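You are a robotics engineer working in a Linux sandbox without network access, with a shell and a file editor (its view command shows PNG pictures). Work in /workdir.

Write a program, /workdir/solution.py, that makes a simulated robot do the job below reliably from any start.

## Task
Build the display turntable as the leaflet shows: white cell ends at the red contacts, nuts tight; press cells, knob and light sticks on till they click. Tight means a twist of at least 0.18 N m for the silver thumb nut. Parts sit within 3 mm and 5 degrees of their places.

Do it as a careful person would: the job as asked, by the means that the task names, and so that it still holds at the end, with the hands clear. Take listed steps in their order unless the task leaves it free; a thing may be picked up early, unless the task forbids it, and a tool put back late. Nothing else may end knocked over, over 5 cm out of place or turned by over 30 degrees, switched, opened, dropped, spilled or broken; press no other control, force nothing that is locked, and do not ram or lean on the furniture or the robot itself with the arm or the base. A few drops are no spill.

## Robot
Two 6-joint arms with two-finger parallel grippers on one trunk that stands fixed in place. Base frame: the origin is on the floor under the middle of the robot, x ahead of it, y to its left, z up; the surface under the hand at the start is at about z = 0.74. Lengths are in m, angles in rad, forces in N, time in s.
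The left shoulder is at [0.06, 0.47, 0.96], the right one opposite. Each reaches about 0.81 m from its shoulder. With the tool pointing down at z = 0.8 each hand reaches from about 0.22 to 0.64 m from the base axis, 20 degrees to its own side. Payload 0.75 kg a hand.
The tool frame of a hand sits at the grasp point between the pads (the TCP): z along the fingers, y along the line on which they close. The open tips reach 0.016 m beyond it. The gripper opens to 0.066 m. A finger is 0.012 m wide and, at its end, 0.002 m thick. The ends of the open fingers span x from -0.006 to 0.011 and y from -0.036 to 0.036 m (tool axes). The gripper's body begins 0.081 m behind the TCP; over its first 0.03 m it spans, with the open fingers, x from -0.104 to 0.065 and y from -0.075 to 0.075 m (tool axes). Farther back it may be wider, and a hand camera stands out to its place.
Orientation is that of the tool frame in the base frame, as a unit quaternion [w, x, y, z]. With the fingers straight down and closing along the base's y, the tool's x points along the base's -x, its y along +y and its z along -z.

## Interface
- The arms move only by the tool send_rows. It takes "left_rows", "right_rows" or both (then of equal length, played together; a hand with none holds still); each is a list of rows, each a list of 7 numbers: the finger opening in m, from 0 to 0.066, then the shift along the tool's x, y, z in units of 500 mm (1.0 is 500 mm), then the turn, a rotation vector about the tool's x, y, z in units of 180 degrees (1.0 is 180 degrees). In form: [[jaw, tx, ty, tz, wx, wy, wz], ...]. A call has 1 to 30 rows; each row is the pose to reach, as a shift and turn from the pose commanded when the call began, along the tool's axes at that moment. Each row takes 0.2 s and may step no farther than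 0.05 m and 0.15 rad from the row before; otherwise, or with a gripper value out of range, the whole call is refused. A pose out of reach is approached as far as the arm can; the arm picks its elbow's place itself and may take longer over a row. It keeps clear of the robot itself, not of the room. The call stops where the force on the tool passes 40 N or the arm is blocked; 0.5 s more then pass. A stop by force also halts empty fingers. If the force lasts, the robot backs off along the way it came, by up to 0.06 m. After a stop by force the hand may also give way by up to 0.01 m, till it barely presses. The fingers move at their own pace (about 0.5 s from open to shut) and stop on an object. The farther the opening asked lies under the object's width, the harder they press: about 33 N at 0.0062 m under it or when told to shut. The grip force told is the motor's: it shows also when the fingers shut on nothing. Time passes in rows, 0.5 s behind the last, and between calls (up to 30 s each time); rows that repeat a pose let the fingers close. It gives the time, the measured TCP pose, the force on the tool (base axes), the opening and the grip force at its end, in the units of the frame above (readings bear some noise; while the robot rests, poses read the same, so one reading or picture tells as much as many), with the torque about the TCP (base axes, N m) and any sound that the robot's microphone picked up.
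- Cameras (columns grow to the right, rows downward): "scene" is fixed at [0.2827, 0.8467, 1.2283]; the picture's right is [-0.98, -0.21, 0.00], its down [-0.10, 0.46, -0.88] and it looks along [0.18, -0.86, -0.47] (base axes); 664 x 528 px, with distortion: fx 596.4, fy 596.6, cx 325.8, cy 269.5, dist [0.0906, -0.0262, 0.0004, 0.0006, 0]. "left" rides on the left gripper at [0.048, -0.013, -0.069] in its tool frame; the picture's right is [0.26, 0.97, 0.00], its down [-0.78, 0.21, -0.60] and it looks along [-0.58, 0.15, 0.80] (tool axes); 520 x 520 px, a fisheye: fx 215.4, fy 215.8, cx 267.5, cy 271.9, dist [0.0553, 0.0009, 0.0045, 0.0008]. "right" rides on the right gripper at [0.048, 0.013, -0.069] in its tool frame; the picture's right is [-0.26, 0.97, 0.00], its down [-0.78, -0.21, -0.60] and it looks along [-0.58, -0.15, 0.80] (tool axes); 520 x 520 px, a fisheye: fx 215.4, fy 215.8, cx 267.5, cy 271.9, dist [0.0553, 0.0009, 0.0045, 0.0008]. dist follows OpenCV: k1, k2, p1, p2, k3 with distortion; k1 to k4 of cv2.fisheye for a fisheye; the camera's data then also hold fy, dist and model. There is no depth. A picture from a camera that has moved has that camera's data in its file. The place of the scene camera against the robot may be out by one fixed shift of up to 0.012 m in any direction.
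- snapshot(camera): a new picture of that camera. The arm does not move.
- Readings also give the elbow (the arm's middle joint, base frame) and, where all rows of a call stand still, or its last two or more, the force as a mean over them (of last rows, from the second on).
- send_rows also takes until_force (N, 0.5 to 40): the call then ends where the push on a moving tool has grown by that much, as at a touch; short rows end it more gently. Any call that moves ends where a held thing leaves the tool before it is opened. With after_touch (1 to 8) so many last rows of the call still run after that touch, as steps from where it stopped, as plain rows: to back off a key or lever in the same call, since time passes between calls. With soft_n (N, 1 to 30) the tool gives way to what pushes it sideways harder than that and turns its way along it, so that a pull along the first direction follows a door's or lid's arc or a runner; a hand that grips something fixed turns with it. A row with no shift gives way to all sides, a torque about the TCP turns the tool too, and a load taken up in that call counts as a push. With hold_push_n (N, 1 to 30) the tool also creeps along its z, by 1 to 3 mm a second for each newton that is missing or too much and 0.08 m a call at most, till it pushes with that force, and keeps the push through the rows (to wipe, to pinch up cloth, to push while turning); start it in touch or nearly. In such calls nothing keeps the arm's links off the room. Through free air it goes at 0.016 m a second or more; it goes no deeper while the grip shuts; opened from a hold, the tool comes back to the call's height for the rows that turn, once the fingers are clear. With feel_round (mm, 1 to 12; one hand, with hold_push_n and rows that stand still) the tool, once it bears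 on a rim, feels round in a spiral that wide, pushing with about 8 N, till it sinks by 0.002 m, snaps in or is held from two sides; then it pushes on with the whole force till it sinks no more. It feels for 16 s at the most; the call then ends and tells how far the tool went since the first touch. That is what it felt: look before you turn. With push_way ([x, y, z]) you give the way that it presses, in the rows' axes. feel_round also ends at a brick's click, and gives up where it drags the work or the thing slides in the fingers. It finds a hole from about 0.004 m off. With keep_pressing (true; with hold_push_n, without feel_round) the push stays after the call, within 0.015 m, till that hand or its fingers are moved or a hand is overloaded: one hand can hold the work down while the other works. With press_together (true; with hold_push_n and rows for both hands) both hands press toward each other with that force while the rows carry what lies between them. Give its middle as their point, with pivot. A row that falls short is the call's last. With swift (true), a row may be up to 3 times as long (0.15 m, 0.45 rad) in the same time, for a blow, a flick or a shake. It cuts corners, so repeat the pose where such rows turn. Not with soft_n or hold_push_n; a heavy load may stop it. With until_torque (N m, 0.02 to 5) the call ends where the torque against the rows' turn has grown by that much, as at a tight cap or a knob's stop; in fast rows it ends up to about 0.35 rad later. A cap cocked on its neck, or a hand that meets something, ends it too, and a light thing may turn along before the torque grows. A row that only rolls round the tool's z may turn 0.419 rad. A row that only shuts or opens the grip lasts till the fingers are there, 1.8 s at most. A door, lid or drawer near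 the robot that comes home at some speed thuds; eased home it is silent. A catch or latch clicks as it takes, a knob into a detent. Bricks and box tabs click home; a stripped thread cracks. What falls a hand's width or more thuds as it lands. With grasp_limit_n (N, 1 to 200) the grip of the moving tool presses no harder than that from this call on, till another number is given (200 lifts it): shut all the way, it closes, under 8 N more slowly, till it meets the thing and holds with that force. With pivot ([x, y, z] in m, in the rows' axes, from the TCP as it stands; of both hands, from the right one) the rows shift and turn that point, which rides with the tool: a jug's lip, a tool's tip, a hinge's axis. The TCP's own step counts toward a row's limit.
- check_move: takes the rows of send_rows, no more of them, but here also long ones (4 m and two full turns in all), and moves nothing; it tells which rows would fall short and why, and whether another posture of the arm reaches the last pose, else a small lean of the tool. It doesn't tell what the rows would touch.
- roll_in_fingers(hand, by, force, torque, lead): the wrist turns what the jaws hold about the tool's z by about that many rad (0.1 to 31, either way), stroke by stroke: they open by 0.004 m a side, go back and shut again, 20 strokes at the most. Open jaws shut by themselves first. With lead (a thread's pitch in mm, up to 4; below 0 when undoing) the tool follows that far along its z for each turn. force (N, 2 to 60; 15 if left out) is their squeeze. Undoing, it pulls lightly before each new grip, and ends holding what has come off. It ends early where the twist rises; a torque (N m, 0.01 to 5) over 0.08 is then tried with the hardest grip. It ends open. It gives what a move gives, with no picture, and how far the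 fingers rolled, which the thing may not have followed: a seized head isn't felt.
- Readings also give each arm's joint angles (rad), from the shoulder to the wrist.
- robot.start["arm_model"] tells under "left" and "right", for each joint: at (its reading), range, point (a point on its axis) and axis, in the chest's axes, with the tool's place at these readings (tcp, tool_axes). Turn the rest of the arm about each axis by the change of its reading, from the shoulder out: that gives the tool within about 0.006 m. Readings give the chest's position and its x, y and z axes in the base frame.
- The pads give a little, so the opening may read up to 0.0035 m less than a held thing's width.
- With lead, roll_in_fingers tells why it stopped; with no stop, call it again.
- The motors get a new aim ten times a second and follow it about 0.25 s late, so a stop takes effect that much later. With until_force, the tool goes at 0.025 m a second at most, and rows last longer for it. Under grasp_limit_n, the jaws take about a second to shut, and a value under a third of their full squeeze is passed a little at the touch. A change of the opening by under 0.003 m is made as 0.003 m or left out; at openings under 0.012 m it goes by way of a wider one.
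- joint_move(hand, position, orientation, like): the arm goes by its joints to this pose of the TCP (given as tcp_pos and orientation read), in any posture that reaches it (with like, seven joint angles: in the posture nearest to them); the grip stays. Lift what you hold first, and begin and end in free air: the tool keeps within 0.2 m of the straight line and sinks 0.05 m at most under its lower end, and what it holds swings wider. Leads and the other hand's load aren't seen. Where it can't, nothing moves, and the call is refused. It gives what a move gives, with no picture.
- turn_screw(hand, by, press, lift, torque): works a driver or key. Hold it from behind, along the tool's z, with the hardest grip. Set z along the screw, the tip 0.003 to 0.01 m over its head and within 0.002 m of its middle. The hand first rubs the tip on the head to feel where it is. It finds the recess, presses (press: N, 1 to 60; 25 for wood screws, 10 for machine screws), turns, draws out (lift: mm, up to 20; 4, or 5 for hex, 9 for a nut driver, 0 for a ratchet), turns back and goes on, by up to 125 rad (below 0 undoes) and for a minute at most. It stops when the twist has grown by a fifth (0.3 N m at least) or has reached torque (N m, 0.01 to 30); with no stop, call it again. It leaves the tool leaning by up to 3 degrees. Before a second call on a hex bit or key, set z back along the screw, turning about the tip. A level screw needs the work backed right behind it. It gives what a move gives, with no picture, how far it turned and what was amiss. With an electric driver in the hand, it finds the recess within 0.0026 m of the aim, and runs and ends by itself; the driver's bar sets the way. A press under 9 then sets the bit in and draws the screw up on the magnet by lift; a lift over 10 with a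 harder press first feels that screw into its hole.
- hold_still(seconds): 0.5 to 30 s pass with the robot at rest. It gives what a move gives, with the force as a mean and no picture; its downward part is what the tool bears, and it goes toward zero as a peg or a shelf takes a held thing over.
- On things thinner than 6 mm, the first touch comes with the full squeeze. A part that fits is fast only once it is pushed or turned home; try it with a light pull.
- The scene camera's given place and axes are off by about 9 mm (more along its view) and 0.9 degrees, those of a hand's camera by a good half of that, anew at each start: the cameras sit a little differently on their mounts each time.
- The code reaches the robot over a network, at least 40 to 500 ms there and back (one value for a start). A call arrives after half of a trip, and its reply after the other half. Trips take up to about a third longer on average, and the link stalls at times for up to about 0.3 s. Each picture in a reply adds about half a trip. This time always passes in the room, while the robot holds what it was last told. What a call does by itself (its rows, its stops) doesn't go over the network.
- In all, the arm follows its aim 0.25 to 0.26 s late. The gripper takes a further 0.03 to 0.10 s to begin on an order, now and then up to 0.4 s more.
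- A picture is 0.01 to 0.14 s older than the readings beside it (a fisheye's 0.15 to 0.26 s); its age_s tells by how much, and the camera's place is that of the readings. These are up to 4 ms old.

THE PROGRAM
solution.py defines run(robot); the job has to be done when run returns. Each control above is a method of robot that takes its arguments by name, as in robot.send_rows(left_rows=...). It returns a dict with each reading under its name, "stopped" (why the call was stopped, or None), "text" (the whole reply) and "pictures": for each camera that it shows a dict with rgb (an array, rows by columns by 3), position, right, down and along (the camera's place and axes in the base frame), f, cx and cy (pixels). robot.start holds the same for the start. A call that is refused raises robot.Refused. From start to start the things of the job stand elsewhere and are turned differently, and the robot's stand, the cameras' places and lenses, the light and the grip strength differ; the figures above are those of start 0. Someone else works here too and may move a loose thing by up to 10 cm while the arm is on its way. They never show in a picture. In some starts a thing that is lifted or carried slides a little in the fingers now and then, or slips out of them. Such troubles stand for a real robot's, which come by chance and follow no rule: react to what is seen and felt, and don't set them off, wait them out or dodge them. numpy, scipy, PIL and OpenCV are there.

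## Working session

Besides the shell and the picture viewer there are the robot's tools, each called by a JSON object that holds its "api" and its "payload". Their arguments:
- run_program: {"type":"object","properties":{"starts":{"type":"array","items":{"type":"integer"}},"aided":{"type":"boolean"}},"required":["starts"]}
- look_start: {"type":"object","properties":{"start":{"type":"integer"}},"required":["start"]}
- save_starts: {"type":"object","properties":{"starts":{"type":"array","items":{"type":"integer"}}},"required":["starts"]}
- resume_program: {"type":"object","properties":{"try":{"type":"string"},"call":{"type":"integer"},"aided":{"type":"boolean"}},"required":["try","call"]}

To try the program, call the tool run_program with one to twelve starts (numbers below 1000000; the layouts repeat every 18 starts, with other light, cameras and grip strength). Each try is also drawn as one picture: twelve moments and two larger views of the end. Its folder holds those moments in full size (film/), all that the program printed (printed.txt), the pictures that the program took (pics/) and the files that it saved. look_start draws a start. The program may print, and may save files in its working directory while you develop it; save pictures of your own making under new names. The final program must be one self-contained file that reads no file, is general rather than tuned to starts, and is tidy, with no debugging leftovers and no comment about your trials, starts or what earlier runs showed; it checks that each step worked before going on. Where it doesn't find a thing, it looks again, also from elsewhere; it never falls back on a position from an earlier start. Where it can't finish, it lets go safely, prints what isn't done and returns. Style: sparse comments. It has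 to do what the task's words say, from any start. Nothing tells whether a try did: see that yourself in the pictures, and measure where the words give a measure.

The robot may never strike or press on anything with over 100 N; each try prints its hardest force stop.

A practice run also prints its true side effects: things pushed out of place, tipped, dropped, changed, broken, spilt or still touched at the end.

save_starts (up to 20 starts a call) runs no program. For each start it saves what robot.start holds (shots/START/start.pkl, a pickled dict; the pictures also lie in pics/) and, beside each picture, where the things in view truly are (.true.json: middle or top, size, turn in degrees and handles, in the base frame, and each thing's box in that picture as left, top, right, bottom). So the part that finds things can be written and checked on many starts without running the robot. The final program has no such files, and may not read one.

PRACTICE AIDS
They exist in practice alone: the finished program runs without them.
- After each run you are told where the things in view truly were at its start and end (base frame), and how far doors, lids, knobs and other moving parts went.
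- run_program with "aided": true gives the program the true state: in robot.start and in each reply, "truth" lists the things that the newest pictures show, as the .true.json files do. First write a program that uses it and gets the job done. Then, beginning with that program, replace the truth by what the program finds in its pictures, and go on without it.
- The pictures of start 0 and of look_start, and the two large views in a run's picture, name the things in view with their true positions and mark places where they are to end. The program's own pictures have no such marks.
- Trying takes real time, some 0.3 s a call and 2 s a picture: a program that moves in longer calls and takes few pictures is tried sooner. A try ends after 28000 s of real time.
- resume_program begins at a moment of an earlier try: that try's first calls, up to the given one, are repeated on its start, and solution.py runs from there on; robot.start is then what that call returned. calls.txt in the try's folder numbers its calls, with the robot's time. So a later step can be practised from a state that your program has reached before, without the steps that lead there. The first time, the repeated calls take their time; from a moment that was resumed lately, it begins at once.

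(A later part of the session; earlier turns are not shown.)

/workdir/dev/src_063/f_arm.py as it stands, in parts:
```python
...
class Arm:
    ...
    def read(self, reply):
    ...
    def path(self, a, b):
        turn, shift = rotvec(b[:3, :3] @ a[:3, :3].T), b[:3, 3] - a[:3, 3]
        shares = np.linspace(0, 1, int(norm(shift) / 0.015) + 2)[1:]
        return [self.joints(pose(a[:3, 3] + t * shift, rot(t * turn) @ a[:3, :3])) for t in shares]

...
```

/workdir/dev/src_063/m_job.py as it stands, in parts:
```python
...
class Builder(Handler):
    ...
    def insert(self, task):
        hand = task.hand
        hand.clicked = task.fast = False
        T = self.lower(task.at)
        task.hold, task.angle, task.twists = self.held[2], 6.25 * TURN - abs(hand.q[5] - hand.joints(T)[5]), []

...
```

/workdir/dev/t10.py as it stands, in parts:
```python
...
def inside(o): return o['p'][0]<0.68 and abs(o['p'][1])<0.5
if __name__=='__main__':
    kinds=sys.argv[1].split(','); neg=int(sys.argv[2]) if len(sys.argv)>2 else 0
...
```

```bash
cd /workdir; cat /tmp/ends.py | head -60; ls runs/063_start112; for s in $(seq 112 123); do echo "== $s"; cat runs/063_start$s/printed.txt | head -5; grep -n joint_move runs/063_start$s/calls.txt | cut -c1-80 | head -12; done
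```

```text
import numpy as np
from scipy.optimize import least_squares
# base(x,y,yaw); then name:x,y,z[,yaw] in mm
E={100:"412 74 -114|m 381 15 759|d 412 74 794|p 412 74 817|b 482 44 841|n 313 20 799|n 386 184 799|n 511 129 799|n 437 -36 799|k 332 66 803|s 448 154 825|s 376 -7 825",
101:"351 -43 87|d 350 -43 794|p 351 -44 817|b 278 -41 841|c 325 -110 763|c 369 -112 764|n 414 -136 799|n 279 -130 799|n 287 50 799|n 422 44 799|k 422 -6 803|s 354 45 825|s 346 -131 825",
102:"355 47 -93|m 347 -20 759|d 356 47 794|w 358 91 798|p 357 48 817|b 430 43 841|c 337 116 763|c 381 114 763|n 428 133 799|n 293 141 799|n 283 -39 799|n 418 -47 799|k 284 11 803|s 360 135 825|s 351 -41 825",
103:"358 -39 89|m 364 28 759|d 358 -38 794|p 359 -38 817|b 286 -38 841|c 379 -107 763|c 335 -106 763|n 424 -130 799|n 288 -128 799|n 291 52 799|n 427 50 799|k 429 0 803|s 356 -126 825|s 360 49 825",
104:"350 138 -91|m 345 71 759|d 351 139 794|p 351 138 817|b 427 137 841|n 416 47 799|n 421 227 799|n 285 230 799|n 280 50 799|k 281 100 803|s 353 227 825|s 349 52 825",
105:"402 39 -102|d 401 40 794|p 401 40 817|b 475 23 841|n 316 -34 799|n 355 142 799|n 487 113 799|n 449 -63 799|k 324 16 803|s 382 -45 825|s 419 127 825",
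106:"358 9 -90|m 354 -58 759|d 358 9 794|p 358 9 817|b 433 8 841|n 291 -82 799|n 290 98 799|n 427 -81 799|n 426 99 799|k 288 -31 803|s 358 97 825|s 359 -80 825",
107:"366 53 -96|m 355 -13 759|d 365 53 794|p 366 53 817|b 440 46 841|c 350 123 763|c 394 118 763|n 307 149 799|n 442 135 799|n 289 -30 799|n 424 -44 799|k 292 21 803|s 356 -34 825|s 374 141 825",
108:"368 63 -87|m 367 -3 759|g 414 7 774|d 368 64 794|w 369 19 798|p 369 64 817|b 443 66 841|c 344 130 763|c 387 132 763|n 432 156 799|n 297 150 799|n 304 -29 799|n 440 -23 799|k 299 21 803|s 363 152 825|s 371 -24 825",
109:"384 56 -90|m 380 -12 759|d 384 56 794|p 384 56 817|b 459 55 841|n 452 -34 799|n 451 146 799|n 315 145 799|n 316 -35 799|k 314 16 803|s 384 -32 825|s 384 144 825",
110:"358 52 -95|m 349 -15 759|d 358 52 794|p 359 52 817|b 434 43 841|c 342 121 763|c 386 118 763|n 298 147 799|n 283 -32 799|n 434 136 799|n 418 -44 799|k 285 19 803|s 350 -36 825|s 367 139 825",
111:"360 52 -91|m 355 -15 759|d 359 53 794|p 360 53 817|b 434 51 841|c 339 121 763|c 383 120 763|n 294 143 799|n 430 141 799|n 290 -37 799|n 426 -39 799|k 288 14 803|s 357 -35 825|s 361 141 825"}
S=dict(m=([(67.25,-4.3)],759),d=([(0,0)],794),p=([(0,0)],817),b=([(0,74.5)],841),c=([(-68,22),(-68,-22)],763),n=([(90*i,68*j) for i in(1,-1) for j in(1,-1)],799),
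 k=([(40,-70)],803),s=([(88,0),(-88,0)],825),w=([(44,0),(0,44),(-44,0),(0,-44)],798),g=([(58.4,42.8)],774))
def off(b,k,p):
    c,s=np.cos(np.radians(b[2])),np.sin(np.radians(b[2])); d=np.array(p[:2])-b[:2]; l=np.array([c*d[0]+s*d[1],-s*d[0]+c*d[1]])
    return min((l-np.array(q) for q in S[k][0]),key=np.linalg.norm)
for r,t in E.items():
    h,*it=t.split('|'); b=np.array(h.split(),float); it=[(x.split()[0],np.array(x.split()[1:],float)) for x in it]
    b=least_squares(lambda v:np.r_[np.concatenate([off(v,k,p) for k,p in it if k=='n']),(v-b)[:2]],b).x
    o={}
    for k,p in it: o[k]=max(o.get(k,0),np.linalg.norm(np.r_[off(b,k,p),p[2]-S[k][1]]))
    print(r,' '.join(f'{k}{v:.1f}' for k,v in o.items()),'| backdrop along/across',[off(b,k,p).round(1) for k,p in it if k=='b'][0])
calls.txt
film
film.png
pics
printed.txt
solution.py
== 112
The turntable is built.
1:1 1.9 s joint_move
2:2 3.9 s joint_move
92:92 186.4 s joint_move
1027:1027 1587.1 s joint_move
== 113
The turntable is built.
1:1 2.1 s joint_move
2:2 3.9 s joint_move
== 114
The turntable is built.
1:1 1.9 s joint_move
2:2 4.0 s joint_move
== 115
The turntable is built.
1:1 1.9 s joint_move
2:2 4.1 s joint_move
412:412 692.3 s joint_move
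881:881 1442.3 s joint_move
1176:1176 1871.4 s joint_move
== 116
The turntable is built.
1:1 1.9 s joint_move
2:2 3.7 s joint_move
== 117
The turntable is built.
1:1 1.6 s joint_move
2:2 4.0 s joint_move
970:970 1595.0 s joint_move
995:995 1627.8 s joint_move
== 118
The turntable is built.
1:1 1.8 s joint_move
2:2 4.0 s joint_move
== 119
The turntable is built.
1:1 2.1 s joint_move
2:2 3.8 s joint_move
== 120
The turntable is built.
1:1 1.8 s joint_move
2:2 3.5 s joint_move
987:987 1437.3 s joint_move
== 121
The turntable is built.
1:1 2.4 s joint_move
2:2 4.0 s joint_move
== 122
The turntable is built.
1:1 1.6 s joint_move
2:2 4.1 s joint_move
178:178 319.7 s joint_move
180:180 322.6 s joint_move
277:277 475.0 s joint_move
279:279 477.9 s joint_move
1101:1101 1765.2 s joint_move
== 123
The turntable is built.
1:1 2.1 s joint_move
2:2 4.1 s joint_move
```

```bash
cd /workdir; cat > /tmp/ends2.py <<'EOF'
import re
src=open('/tmp/ends.py').read()
E='''E={112:"361 12 -89|m 359 -55 759|d 361 12 794|p 362 12 817|b 437 12 841|c 338 80 763|n 292 101 799|n 428 103 799|n 295 -79 799|n 431 -77 799|k 291 -29 803|s 361 99 826|s 363 -78 826",
113:"382 23 -91|m 378 -44 759|d 383 24 794|p 382 24 817|b 458 23 841|n 452 112 799|n 316 114 799|n 313 -66 799|n 449 -68 799|k 312 -15 803|s 384 112 825|s 381 -64 825",
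114:"359 57 -92|m 352 -10 759|d 359 57 794|p 358 58 817|b 434 53 841|n 288 -30 799|n 295 150 799|n 431 144 799|n 424 -36 799|k 287 19 803|s 362 145 825|s 355 -31 825",
115:"369 54 -86|m 370 -13 759|d 369 55 794|p 368 54 817|b 444 60 841|c 342 120 763|c 386 124 763|n 430 149 799|n 294 139 799|n 308 -41 799|n 444 -30 799|k 302 10 803|s 362 143 825|s 376 -34 825",
116:"357 11 -91|m 351 -55 759|g 399 -47 774|d 356 12 794|p 356 12 817|b 431 10 841|n 290 102 799|n 426 100 799|n 288 -78 799|n 424 -80 799|k 285 -27 803|s 357 100 825|s 355 -77 825",
117:"361 43 -91|m 356 -23 759|d 362 43 794|p 361 43 817|b 437 41 841|c 340 111 763|c 384 111 763|n 294 134 799|n 430 133 799|n 292 -46 799|n 428 -47 799|k 291 3 803|s 363 131 825|s 361 -45 825",
118:"386 56 -93|m 379 -12 759|d 385 57 794|p 385 57 817|b 461 53 841|n 457 143 799|n 322 149 799|n 314 -31 799|n 450 -37 799|k 314 20 803|s 389 145 825|s 382 -33 825",
119:"358 -43 91|d 358 -42 794|p 359 -42 817|b 286 -43 841|c 381 -110 763|c 337 -111 764|n 427 -131 799|n 424 49 799|n 291 -134 799|n 288 46 799|k 428 0 803|s 360 -130 825|s 357 46 825",
120:"361 50 -93|m 355 -17 759|d 361 51 794|w 363 95 798|p 361 50 817|b 436 47 841|c 342 119 764|c 386 117 763|n 297 143 799|n 433 137 799|n 289 -37 799|n 425 -43 799|k 289 14 803|s 365 139 825|s 357 -37 825",
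121:"355 -41 88|m 361 26 759|g 314 19 774|d 356 -40 794|p 356 -40 817|b 283 -39 841|c 331 -108 763|n 284 -128 799|n 426 47 799|n 290 52 799|k 427 -2 803|s 353 -129 825|s 358 48 825",
122:"362 125 -87|m 361 58 759|d 362 126 794|p 362 126 817|b 437 128 841|n 434 39 799|n 299 32 799|n 289 211 799|n 425 219 799|k 294 82 803|s 358 213 825|s 366 37 826",
123:"383 21 -92|m 378 -47 759|d 382 22 794|w 383 66 798|p 383 22 817|b 458 19 841|c 363 89 763|c 407 88 763|n 313 -67 799|n 318 113 799|n 454 109 799|n 449 -71 799|k 311 -16 803|s 380 -66 825|s 384 109 825"}
'''
a=src.index('E={'); b=src.index('S=dict')
exec(src[:a]+E+src[b:].replace('(0,74.5)','(0,74.0)'))
EOF
python3 /tmp/ends2.py; ls /tmp/*.py | tr '\n' ' '; ls runs/063_start112/pics | tail -3; ls runs/063_start112/film; ls -t /tmp/*.png dev/*.png 2>/dev/null | head
```

```text
112 m0.9 d0.4 p0.6 b2.0 c0.5 n0.2 k1.1 s2.3 | backdrop along/across [1.2 1.6]
113 m1.0 d1.2 p1.1 b2.0 n0.2 k0.9 s1.0 | backdrop along/across [-1.2  1.6]
114 m0.4 d0.4 p1.7 b1.2 n0.4 k1.2 s1.0 | backdrop along/across [1.  0.7]
115 m0.2 d0.8 p1.0 b1.2 c0.4 n0.4 k1.1 s1.1 | backdrop along/across [0.  1.2]
116 m1.5 g0.9 d1.4 p1.4 b0.1 n0.2 k1.9 s1.5 | backdrop along/across [0.1 0. ]
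117 m0.8 d1.1 p0.4 b2.6 c0.7 n0.3 k1.2 s1.2 | backdrop along/across [1.7 2. ]
118 m1.1 d1.3 p1.3 b1.3 n0.6 k1.0 s1.2 | backdrop along/across [-0.2  1.3]
119 d0.7 p1.5 b2.6 c1.0 n0.4 k1.7 s1.2 | backdrop along/across [ 0.9 -2.4]
120 m1.3 d1.0 w1.0 p0.0 b1.1 c1.0 n0.1 k0.9 s1.1 | backdrop along/across [-0.3  1.1]
121 m0.8 g0.4 d1.2 p1.2 b2.2 c0.5 n0.3 k1.2 s1.2 | backdrop along/across [-0.9 -2. ]
122 m0.2 d0.8 p0.8 b1.8 n0.5 k0.5 s1.2 | backdrop along/across [1.2 1.2]
123 m1.2 d1.7 w1.9 p1.1 b0.6 c0.7 n0.2 k1.6 s1.9 | backdrop along/across [-0.1  0.6]
/tmp/a.py /tmp/a1.py /tmp/a2.py /tmp/a3.py /tmp/a4.py /tmp/a5.py /tmp/a6.py /tmp/a7.py /tmp/all_src.py /tmp/bd.py /tmp/drift.py /tmp/e1.py /tmp/e2.py /tmp/e3.py /tmp/ends.py /tmp/ends2.py /tmp/final.py /tmp/i_rig_old.py /tmp/parts_old.py /tmp/sg.py /tmp/sg2.py /tmp/srch.py /tmp/srch2.py /tmp/stripped.py /tmp/up.py /tmp/v.py /tmp/x16.py 966_left.png
977_left.json
977_left.png
00_0s.png
01_52s.png
02_91s.png
03_159s.png
04_261s.png
05_402s.png
06_556s.png
07_765s.png
08_943s.png
09_1162s.png
10_1361s.png
11_1617s.png
dev/m1.png
/tmp/events.png
/tmp/wheels.png
/tmp/under_platter.png
/tmp/under_deck.png
/tmp/last12.png
/tmp/r.png
/tmp/a.png
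dev/m2.png
dev/leaf2.png
```

View /workdir/runs/063_start115/film.png

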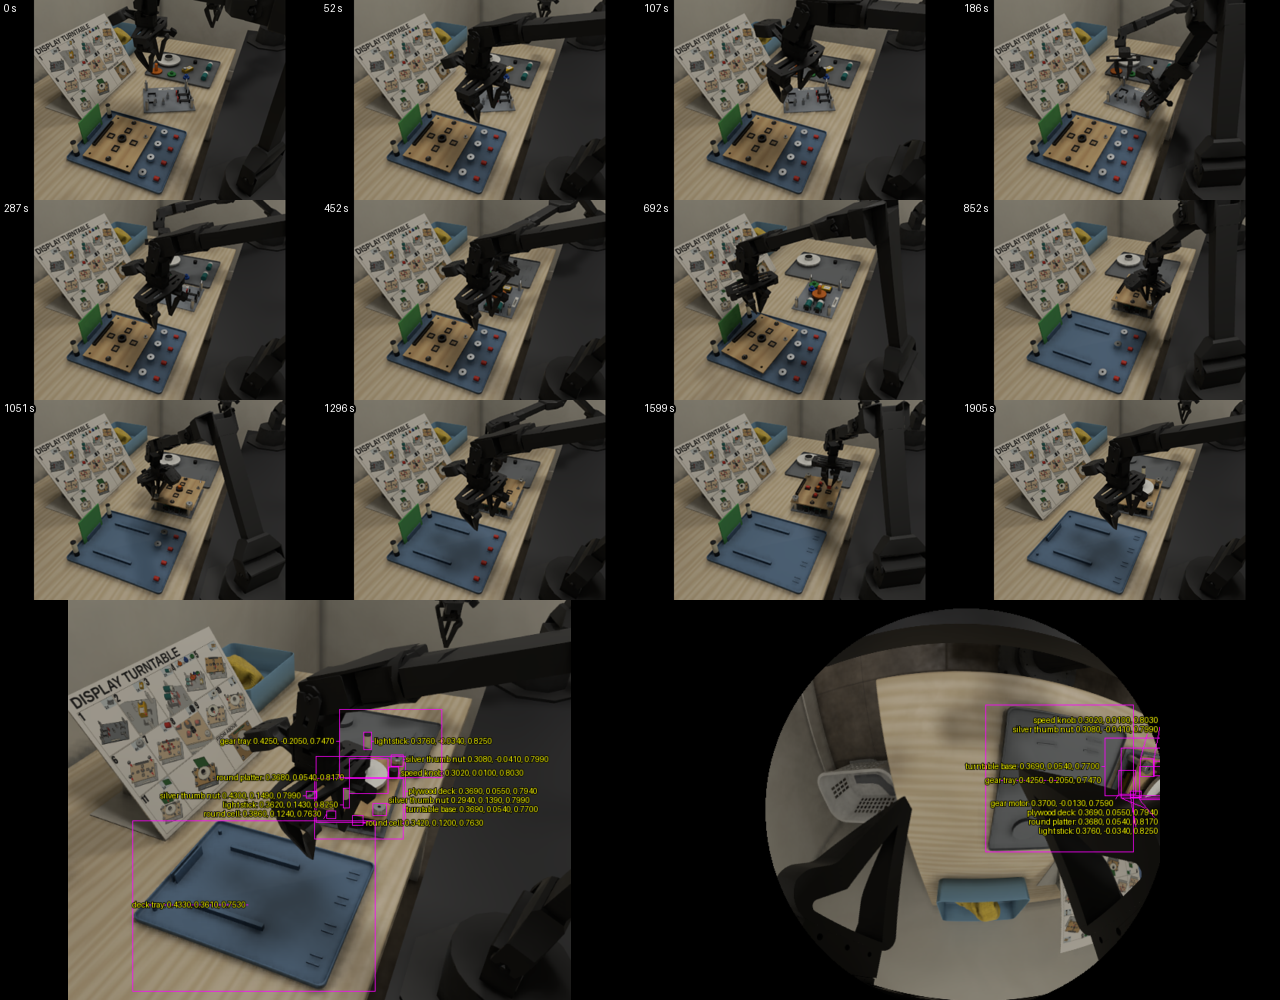

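```bash
cd /workdir; ls runs/063_start112/pics/*.png | wc -l; grep -c snapshot runs/063_start112/calls.txt; ls runs/063_start112/pics/*.png | head -8; cut -d' ' -f4 runs/063_start112/calls.txt | sort | uniq -c; head -3 runs/063_start112/calls.txt; grep -n "STEPS" -A14 solution.py | head -40; grep -n roll_in runs/063_start112/calls.txt | head -20
```

```text
103
100
runs/063_start112/pics/000_left.png
runs/063_start112/pics/000_right.png
runs/063_start112/pics/000_scene.png
runs/063_start112/pics/006_right.png
runs/063_start112/pics/010_right.png
runs/063_start112/pics/013_right.png
runs/063_start112/pics/018_right.png
runs/063_start112/pics/022_right.png
    100 hold_still
      4 joint_move
    844 send_rows
    100 snapshot
1 1.9 s joint_move
2 3.9 s joint_move
3 7.7 s send_rows
1267:STEPS = [('motor', seat(*CRADLE, 5, np.pi / 2)), *[('cell', seat(*at, 22, 0, LYING)) for at in BEDS],
1268-         *[(gear, seat(*at, 24)) for gear, at in PINS.items()], ('deck', DECK_SEAT),
1269-         *[('nut', seat(*at, 50)) for at in POSTS],
1270-         *[('wheel', seat(x, y, 57, np.arctan2(y, x), LYING)) for x, y in POCKETS],
1271-         ('knob', seat(*SHAFT, 52.8)), ('platter', seat(0, 0, 64)), *[('stick', seat(*at, 53.1)) for at in PEGS],
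1272-         ('backdrop', seat(*SLOT, 50))]
1273-
1274-
1275-class Rig:
1276-    """The base and what has been built on it."""
1277-
1278-    def __init__(self):
1279-        self.T, self.built = None, []
1280-
1281-    def count(self, kind):
--
1311:            body = Body(*DECK.pieces(0)[0], *PLATTER.pieces((dict(STEPS)['platter'] - at)[:3, 3])[0])
1312-        guesses = spot(view, body, headings(TABLE_TOP @ at, 360, 10), [WOOD], centre, reach)[:2]
1313-        fits = [self.fit(view, T @ inv(at) @ twin, 8, [3, 3, 5]) for _, T in guesses for twin in turns(0, 180)]
1314-        return max((found for found in fits if found.score > 0.45), key=lambda found: found.score, default=None)
1315-
1316-
1317-# ---------------------------------------------------------------- the bench
1318-
1319-MIDDLE = np.array([0.46, 0.03, TABLE_Z])
1320-CALIBRATION_VIEWS = [(-0.1, 0, 0.17, 0, 0), (-0.02, 0, 0.13, 0.55, 0), (-0.06, 0.04, 0.15, 0.1, 1.6),
1321-                     (-0.06, -0.04, 0.15, 0.3, -1.6), (-0.2, 0, 0.17, 0.7, 0), (-0.08, 0, 0.12, 0, 0.3)]
1322-GLANCES = np.array([(0, 0, 0), (0.09, 0, 0), (-0.05, 0.07, 0), (-0.05, -0.07, 0)])
1323-
1324-
1325-def reaching(hand, p, tilt=0.0, spin=0.0):
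--
1441:        return max(sum(name == kind for name, _ in STEPS), 1) - self.rig.count(kind) - len(self.places(kind))
1442-
1443-    def ground(self, p):
1444-        """How far the table, tray or base under a point lies over a tray's floor."""
1445-        floors = [(0, T, (0.164, 0.129)) for kind, T in self.loose if not PARTS[kind].grips]
1446-        floors.append((0.046 if self.rig.count('deck') else 0.001, self.rig.T, (0.105, 0.085)))
1447-        return max([-0.004] + [z for z, T, half in floors if np.all(np.abs(apply(inv(T), p)[:2]) < half)])
1448-
```

```bash
cd /workdir; cat > /tmp/mont.py <<'EOF'
import glob, sys, re, numpy as np, cv2
def pics(s):
    d=f'runs/063_start{s}'
    P=sorted(glob.glob(d+'/pics/*.png'),key=lambda p:(int(p.split('/')[-1].split('_')[0]),p))[3:]
    C=[(int(l.split()[0]),float(l.split()[1])) for l in open(d+'/calls.txt') if 'snapshot' in l]
    assert len(P)==len(C),(s,len(P),len(C))
    return [(c,t,p) for (c,t),p in zip(C,P)]
def tile(items,cols,size,out,crop=None):
    T=[]
    for lab,p in items:
        im=cv2.imread(p)
        if crop and im.shape[0]==520: im=im[crop[0]:crop[1],crop[2]:crop[3]]
        im=cv2.resize(im,(size,size),interpolation=cv2.INTER_AREA if im.shape[0]>size else cv2.INTER_CUBIC)
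        im=np.clip(im*(110/max(im.mean(),1))**.6,0,255).astype(np.uint8)
        cv2.putText(im,lab,(4,16),0,.5,(0,255,255),1,cv2.LINE_AA); T.append(im)
    while len(T)%cols: T.append(np.zeros_like(T[0]))
    cv2.imwrite(out,np.vstack([np.hstack(T[i:i+cols]) for i in range(0,len(T),cols)]))
if __name__=='__main__':
    tile([(f'{s} last',pics(s)[-1][2]) for s in range(112,124)],4,380,'/tmp/last12.png')
    L=pics(112); tile([(f'{i} {c} {t:.0f}',p) for i,(c,t,p) in enumerate(L)][20:90],10,190,'/tmp/a.png')
EOF
python3 /tmp/mont.py
```

```text
(no output)
```

View /tmp/last12.png

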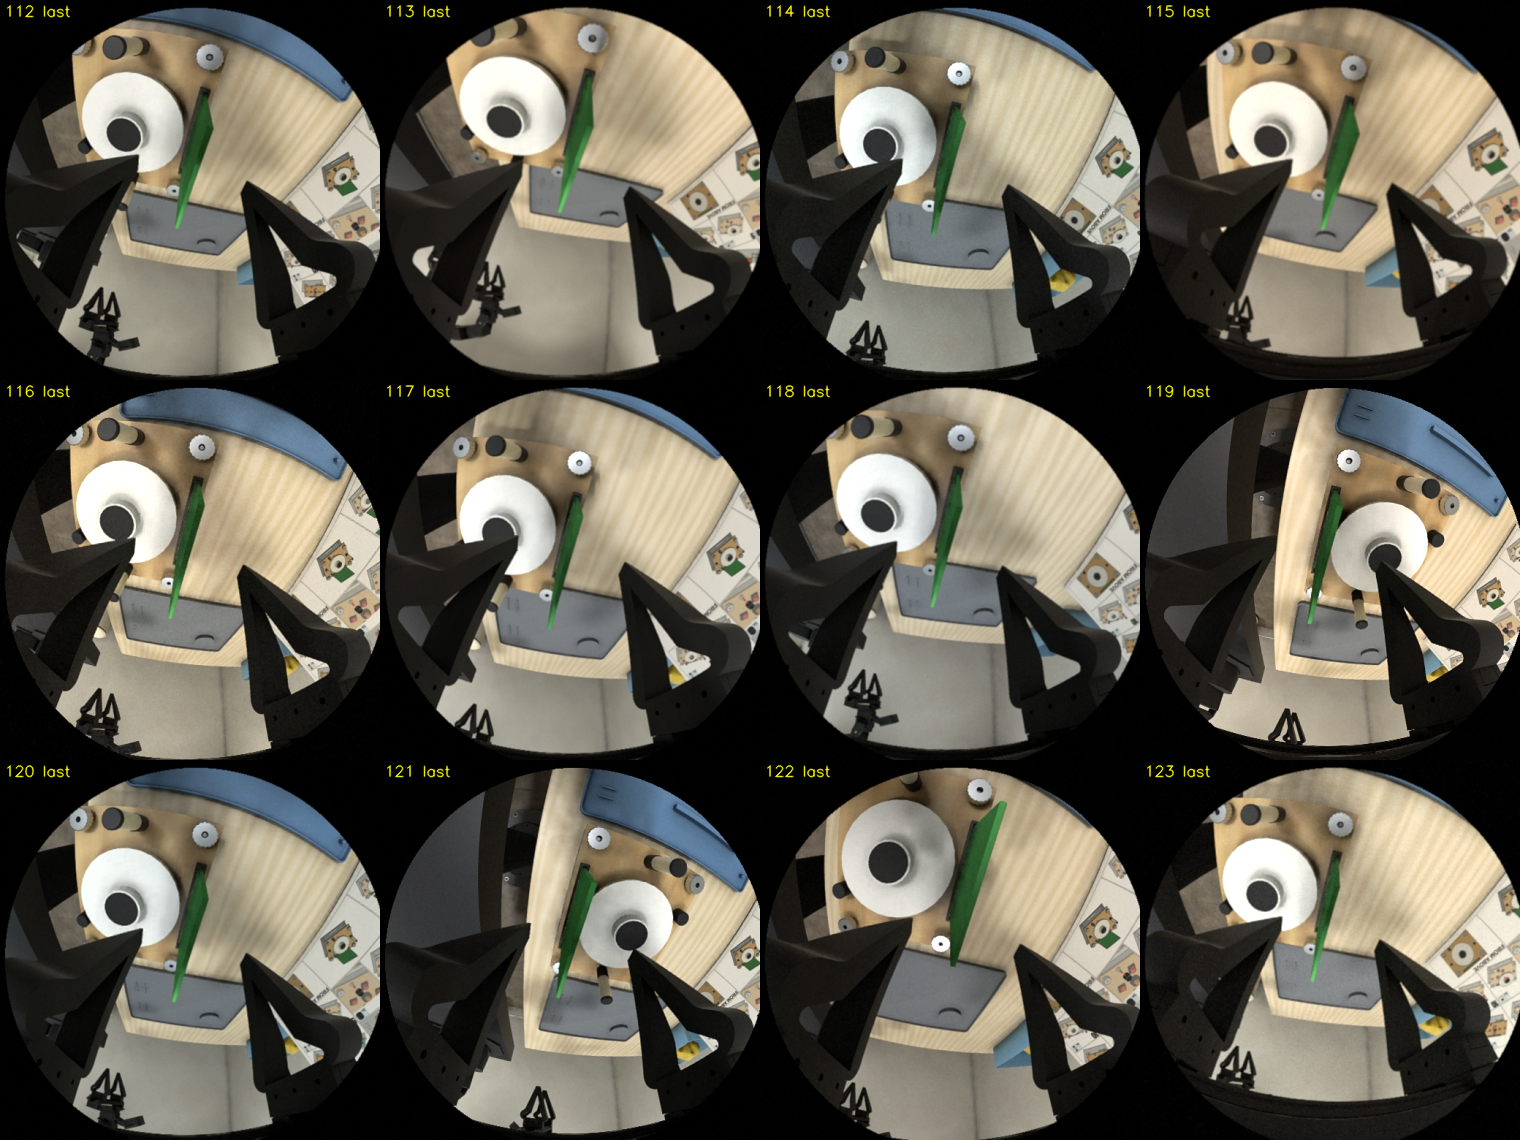

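View /tmp/a.png

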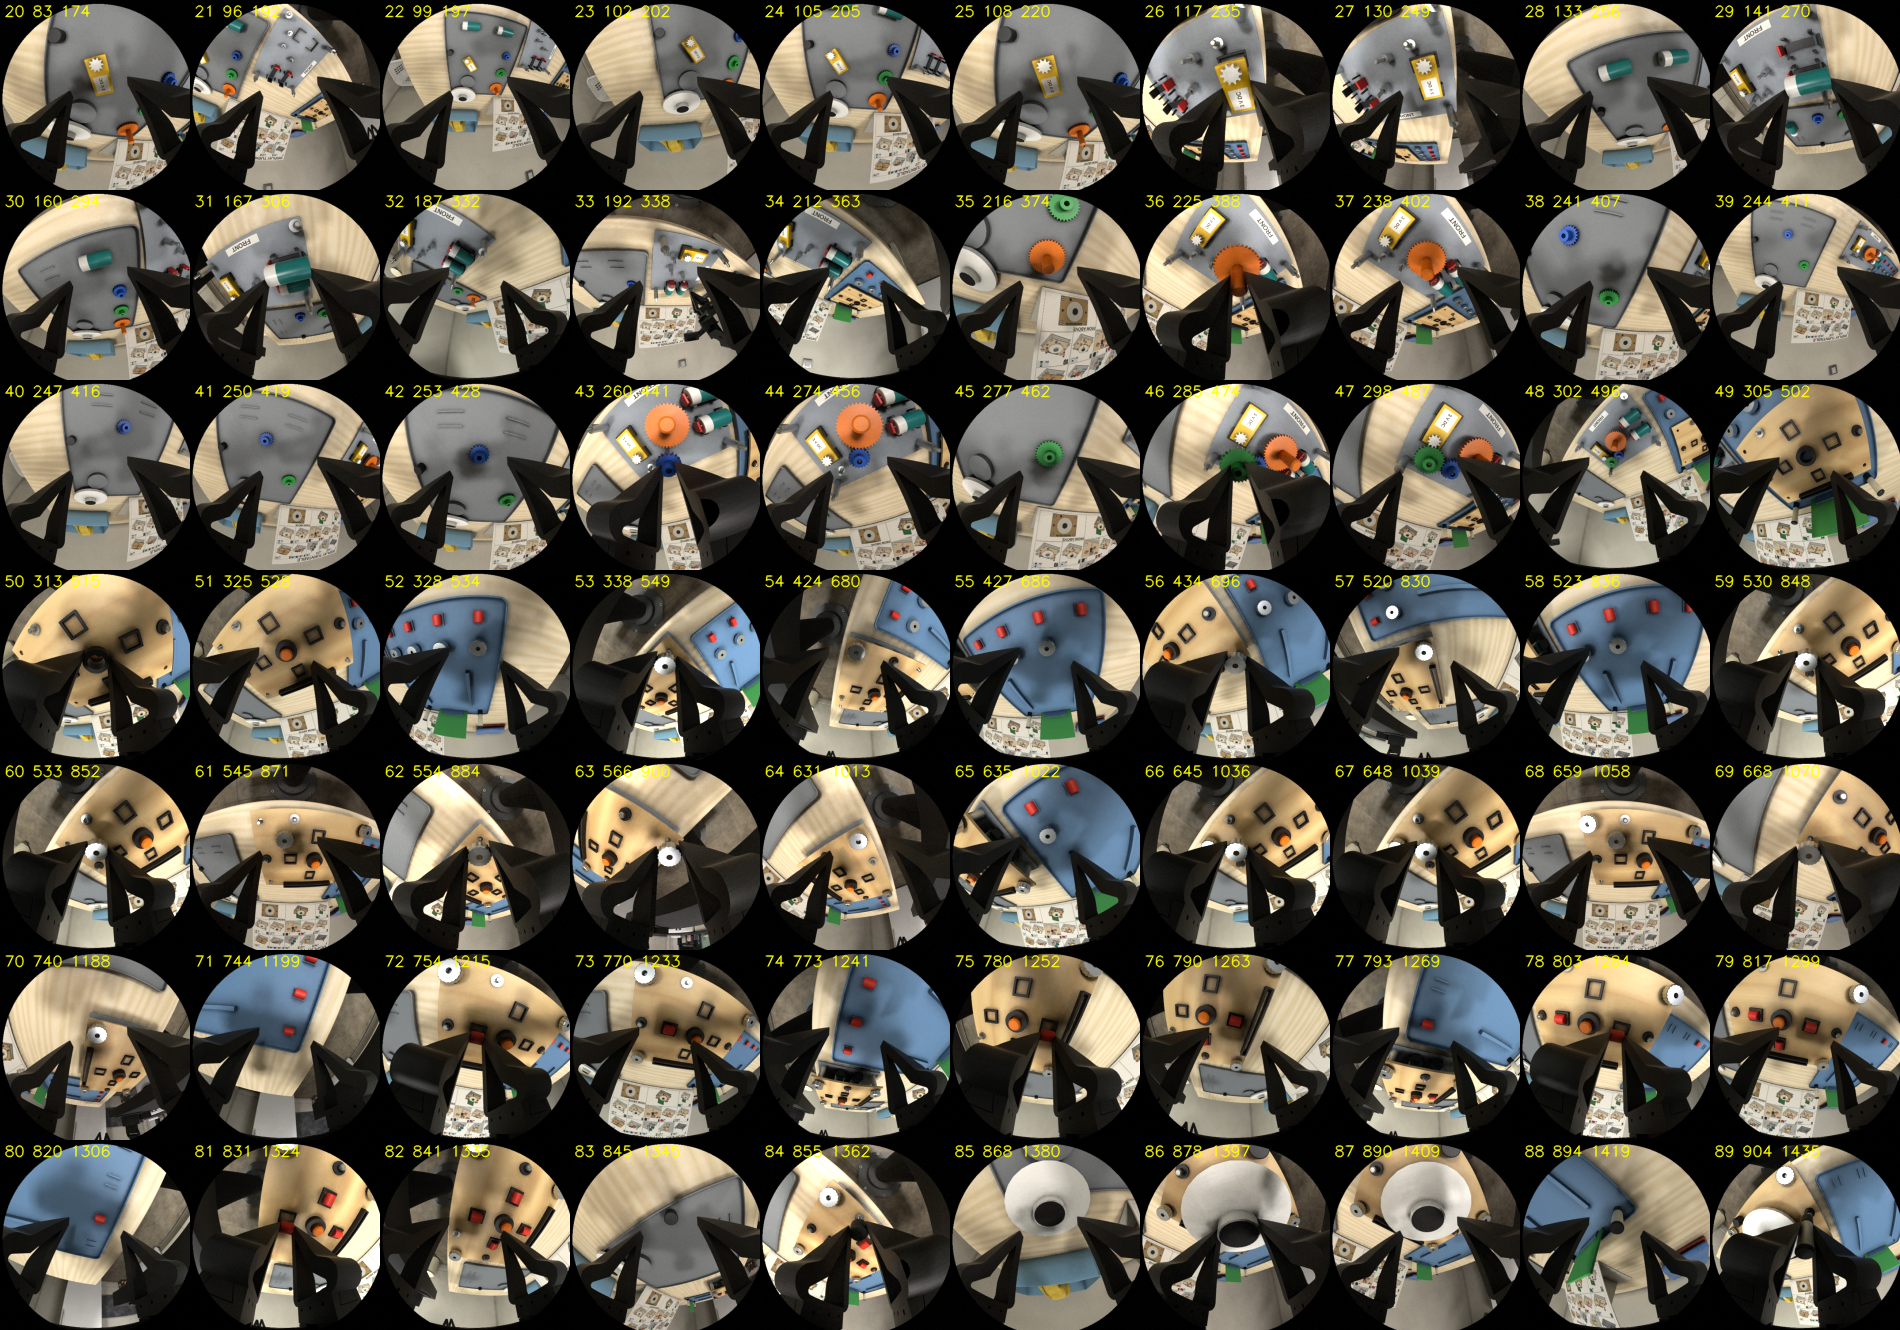

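```bash
cd /workdir; cat > /tmp/m2.py <<'EOF'
import sys; sys.path.insert(0,'/tmp')
from mont import *
A=[];B=[]
for s in range(112,124):
    L=pics(s); teal=[];red=[];org=[]
    for c,t,p in L:
        h=cv2.cvtColor(cv2.imread(p),cv2.COLOR_BGR2HSV)
        H,S,V=h[...,0].astype(int),h[...,1],h[...,2]
        teal.append(((H>78)&(H<95)&(S>110)&(V>35)).sum())
        r=(((H<6)|(H>174))&(S>140)&(V>40)).astype(np.uint8)
        n,_,st,_=cv2.connectedComponentsWithStats(cv2.morphologyEx(r,cv2.MORPH_OPEN,np.ones((3,3))))
        red.append((st[1:,4]>60).sum())
        org.append(((H>6)&(H<15)&(S>170)&(V>70)).sum())
    i=max(k for k in range(len(L)) if teal[k]>400 and L[k][1]<1100)
    j=max(k for k in range(len(L)) if red[k]>=4)
    A.append((f'{s} call {L[i][0]}',L[i][2])); B.append((f'{s} call {L[j][0]}',L[j][2]))
tile(A,4,400,'/tmp/under_deck.png',(0,400,60,460)); tile(B,4,400,'/tmp/wheels.png',(0,400,60,460))
EOF
python3 /tmp/m2.py
```

```text
(no output)
```

View /tmp/under_deck.png

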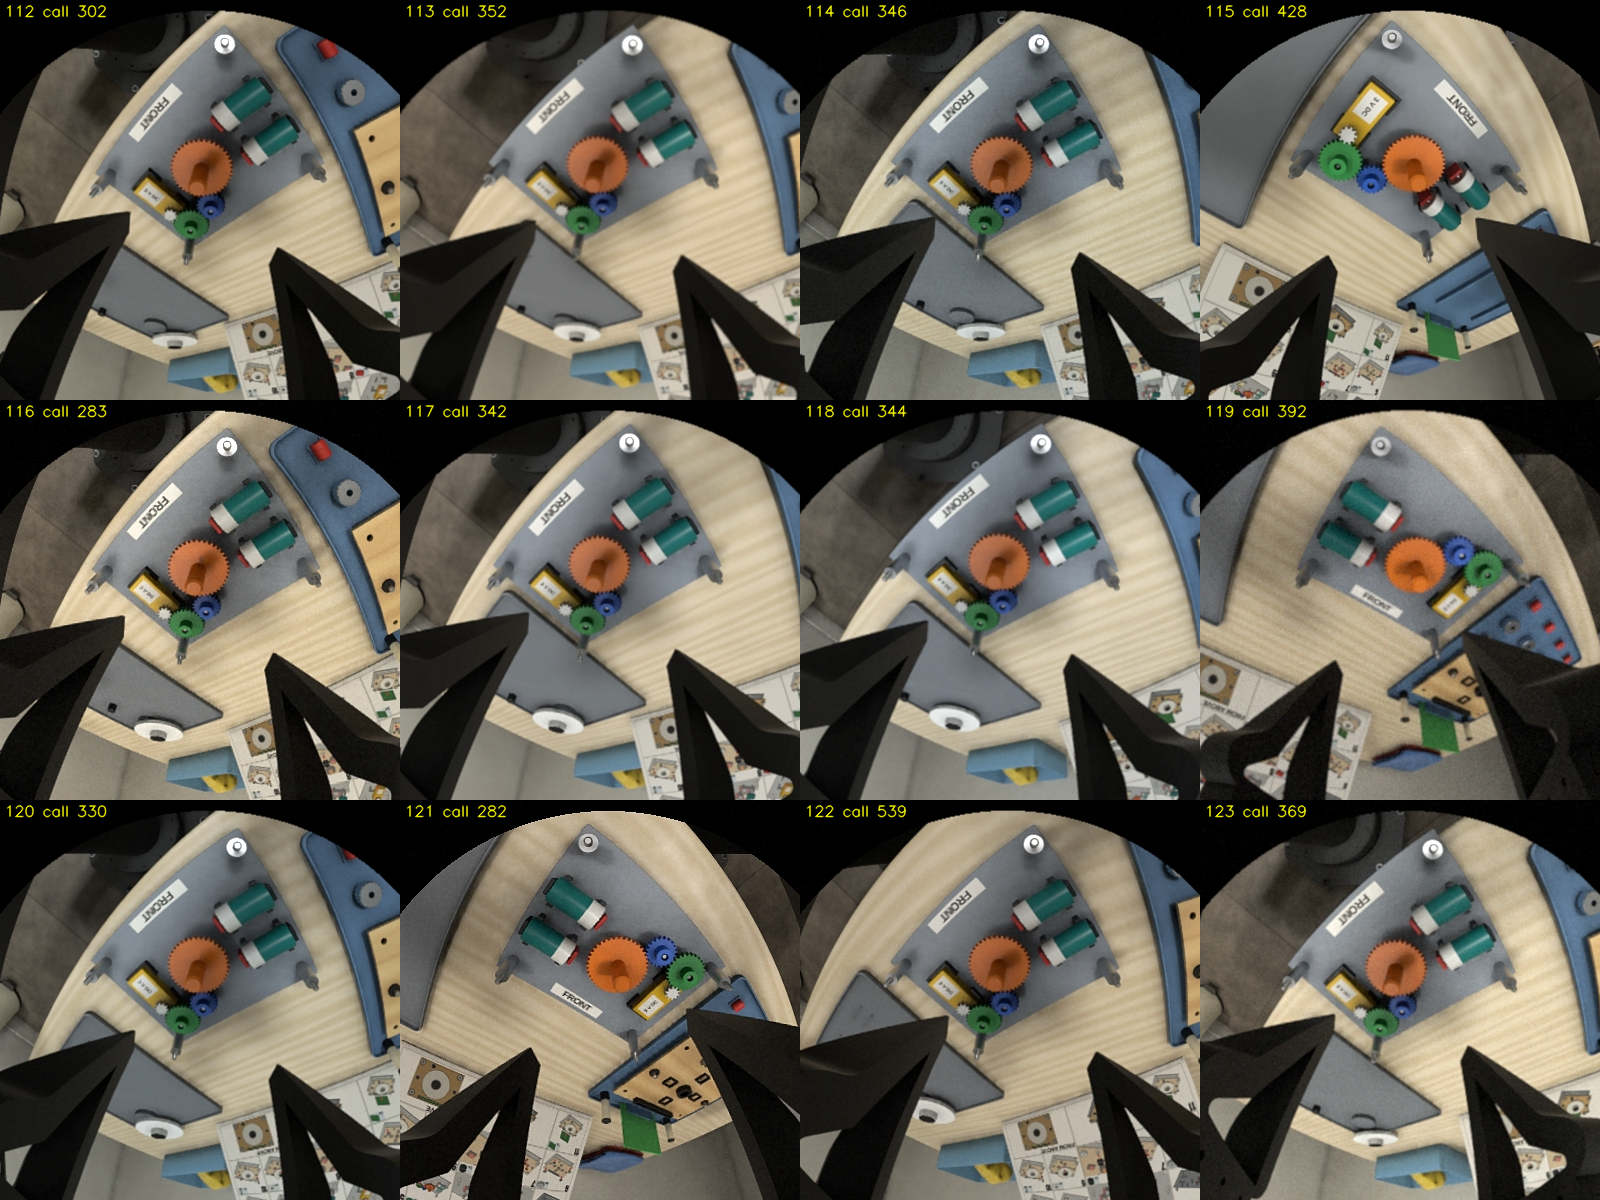

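View /tmp/wheels.png

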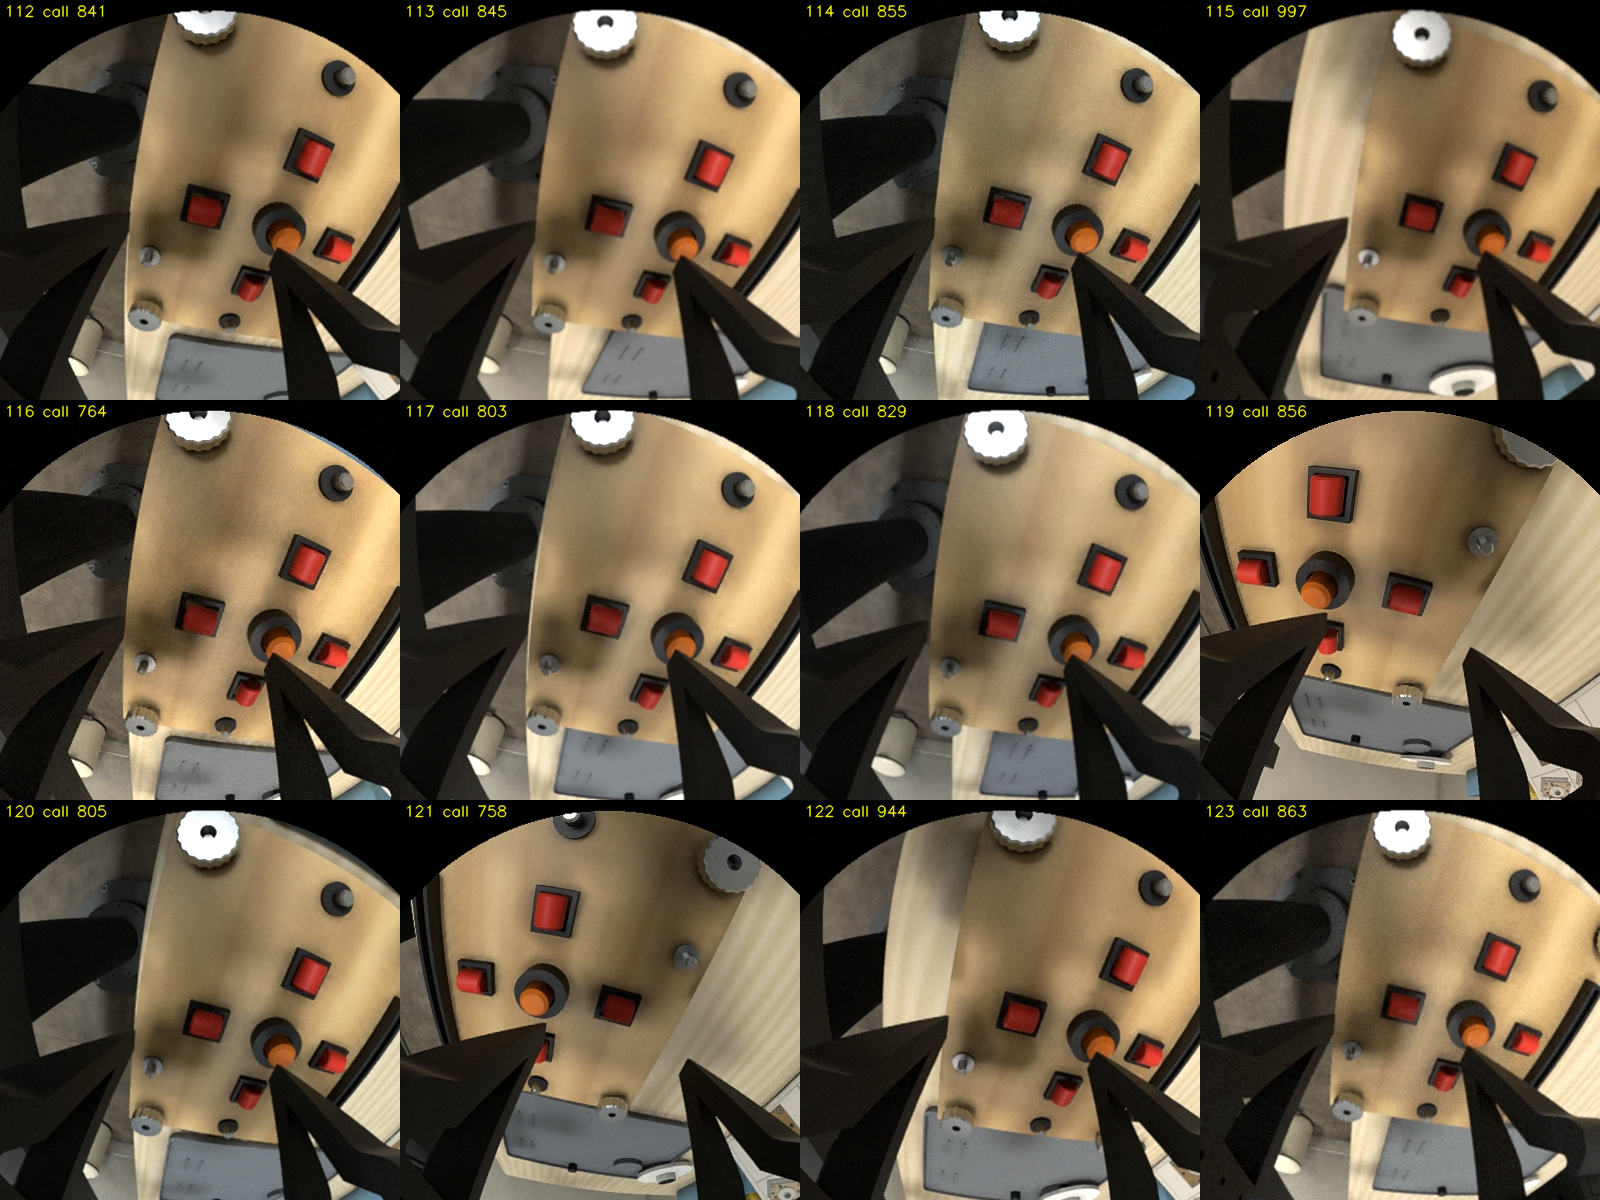

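```bash
cd /workdir; cat > /tmp/m3.py <<'EOF'
import sys; sys.path.insert(0,'/tmp')
from mont import *
def around(ev,out,b=2,a=5):
    I=[]
    for s,c0 in ev:
        L=pics(s); k=max(i for i in range(len(L)) if L[i][0]<c0)
        idx=[min(i,len(L)-1) for i in range(k-b+1,k+a+1)]
        I+=[(f'{s} [{c0}] {L[i][0]}',L[i][2]) for i in idx]
    tile(I,a+b,270,out,(0,420,50,470))
around([(112,92),(115,412),(115,881),(122,178),(122,277)],'/tmp/events.png')
around([(112,1027),(115,1176),(117,970),(117,995),(120,987),(122,1101)],'/tmp/events2.png',3,4)
EOF
python3 /tmp/m3.py; for x in "112 84 93" "115 400 414" "115 870 882" "122 168 182" "122 268 281"; do set -- $x; echo "== $1"; sed -n "$2,$3p" runs/063_start$1/calls.txt | awk '{printf "%s:%s:%s ",$1,$2,substr($4,1,4)}'; echo; done
```

```text
== 112
84:175.6:send 85:177.1:send 86:178.3:send 87:179.8:send 88:182.2:send 89:183.0:send 90:184.3:send 91:185.6:send 92:186.4:join 93:187.9:send 
== 115
400:676.4:snap 401:678.1:send 402:679.5:send 403:680.7:send 404:681.8:send 405:682.9:send 406:684.3:send 407:685.8:send 408:687.7:send 409:688.7:send 410:690.0:send 411:691.4:send 412:692.3:join 413:693.8:send 414:695.6:send 
== 115
870:1428.8:send 871:1430.2:send 872:1431.3:send 873:1432.4:send 874:1433.5:send 875:1434.7:send 876:1435.9:send 877:1437.6:send 878:1438.5:send 879:1439.8:send 880:1441.3:send 881:1442.3:join 882:1443.8:send 
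== 122
168:302.7:send 169:304.3:send 170:305.6:send 171:307.0:send 172:308.3:send 173:309.9:send 174:311.9:send 175:314.0:send 176:315.4:send 177:318.7:send 178:319.7:join 179:321.6:send 180:322.6:join 181:323.9:send 182:328.0:send 
== 122
268:461.6:hold 269:461.8:snap 270:464.2:send 271:465.6:send 272:466.9:send 273:468.6:send 274:470.0:send 275:471.7:send 276:474.1:send 277:475.0:join 278:477.0:send 279:477.9:join 280:479.3:send 281:483.5:send 
```

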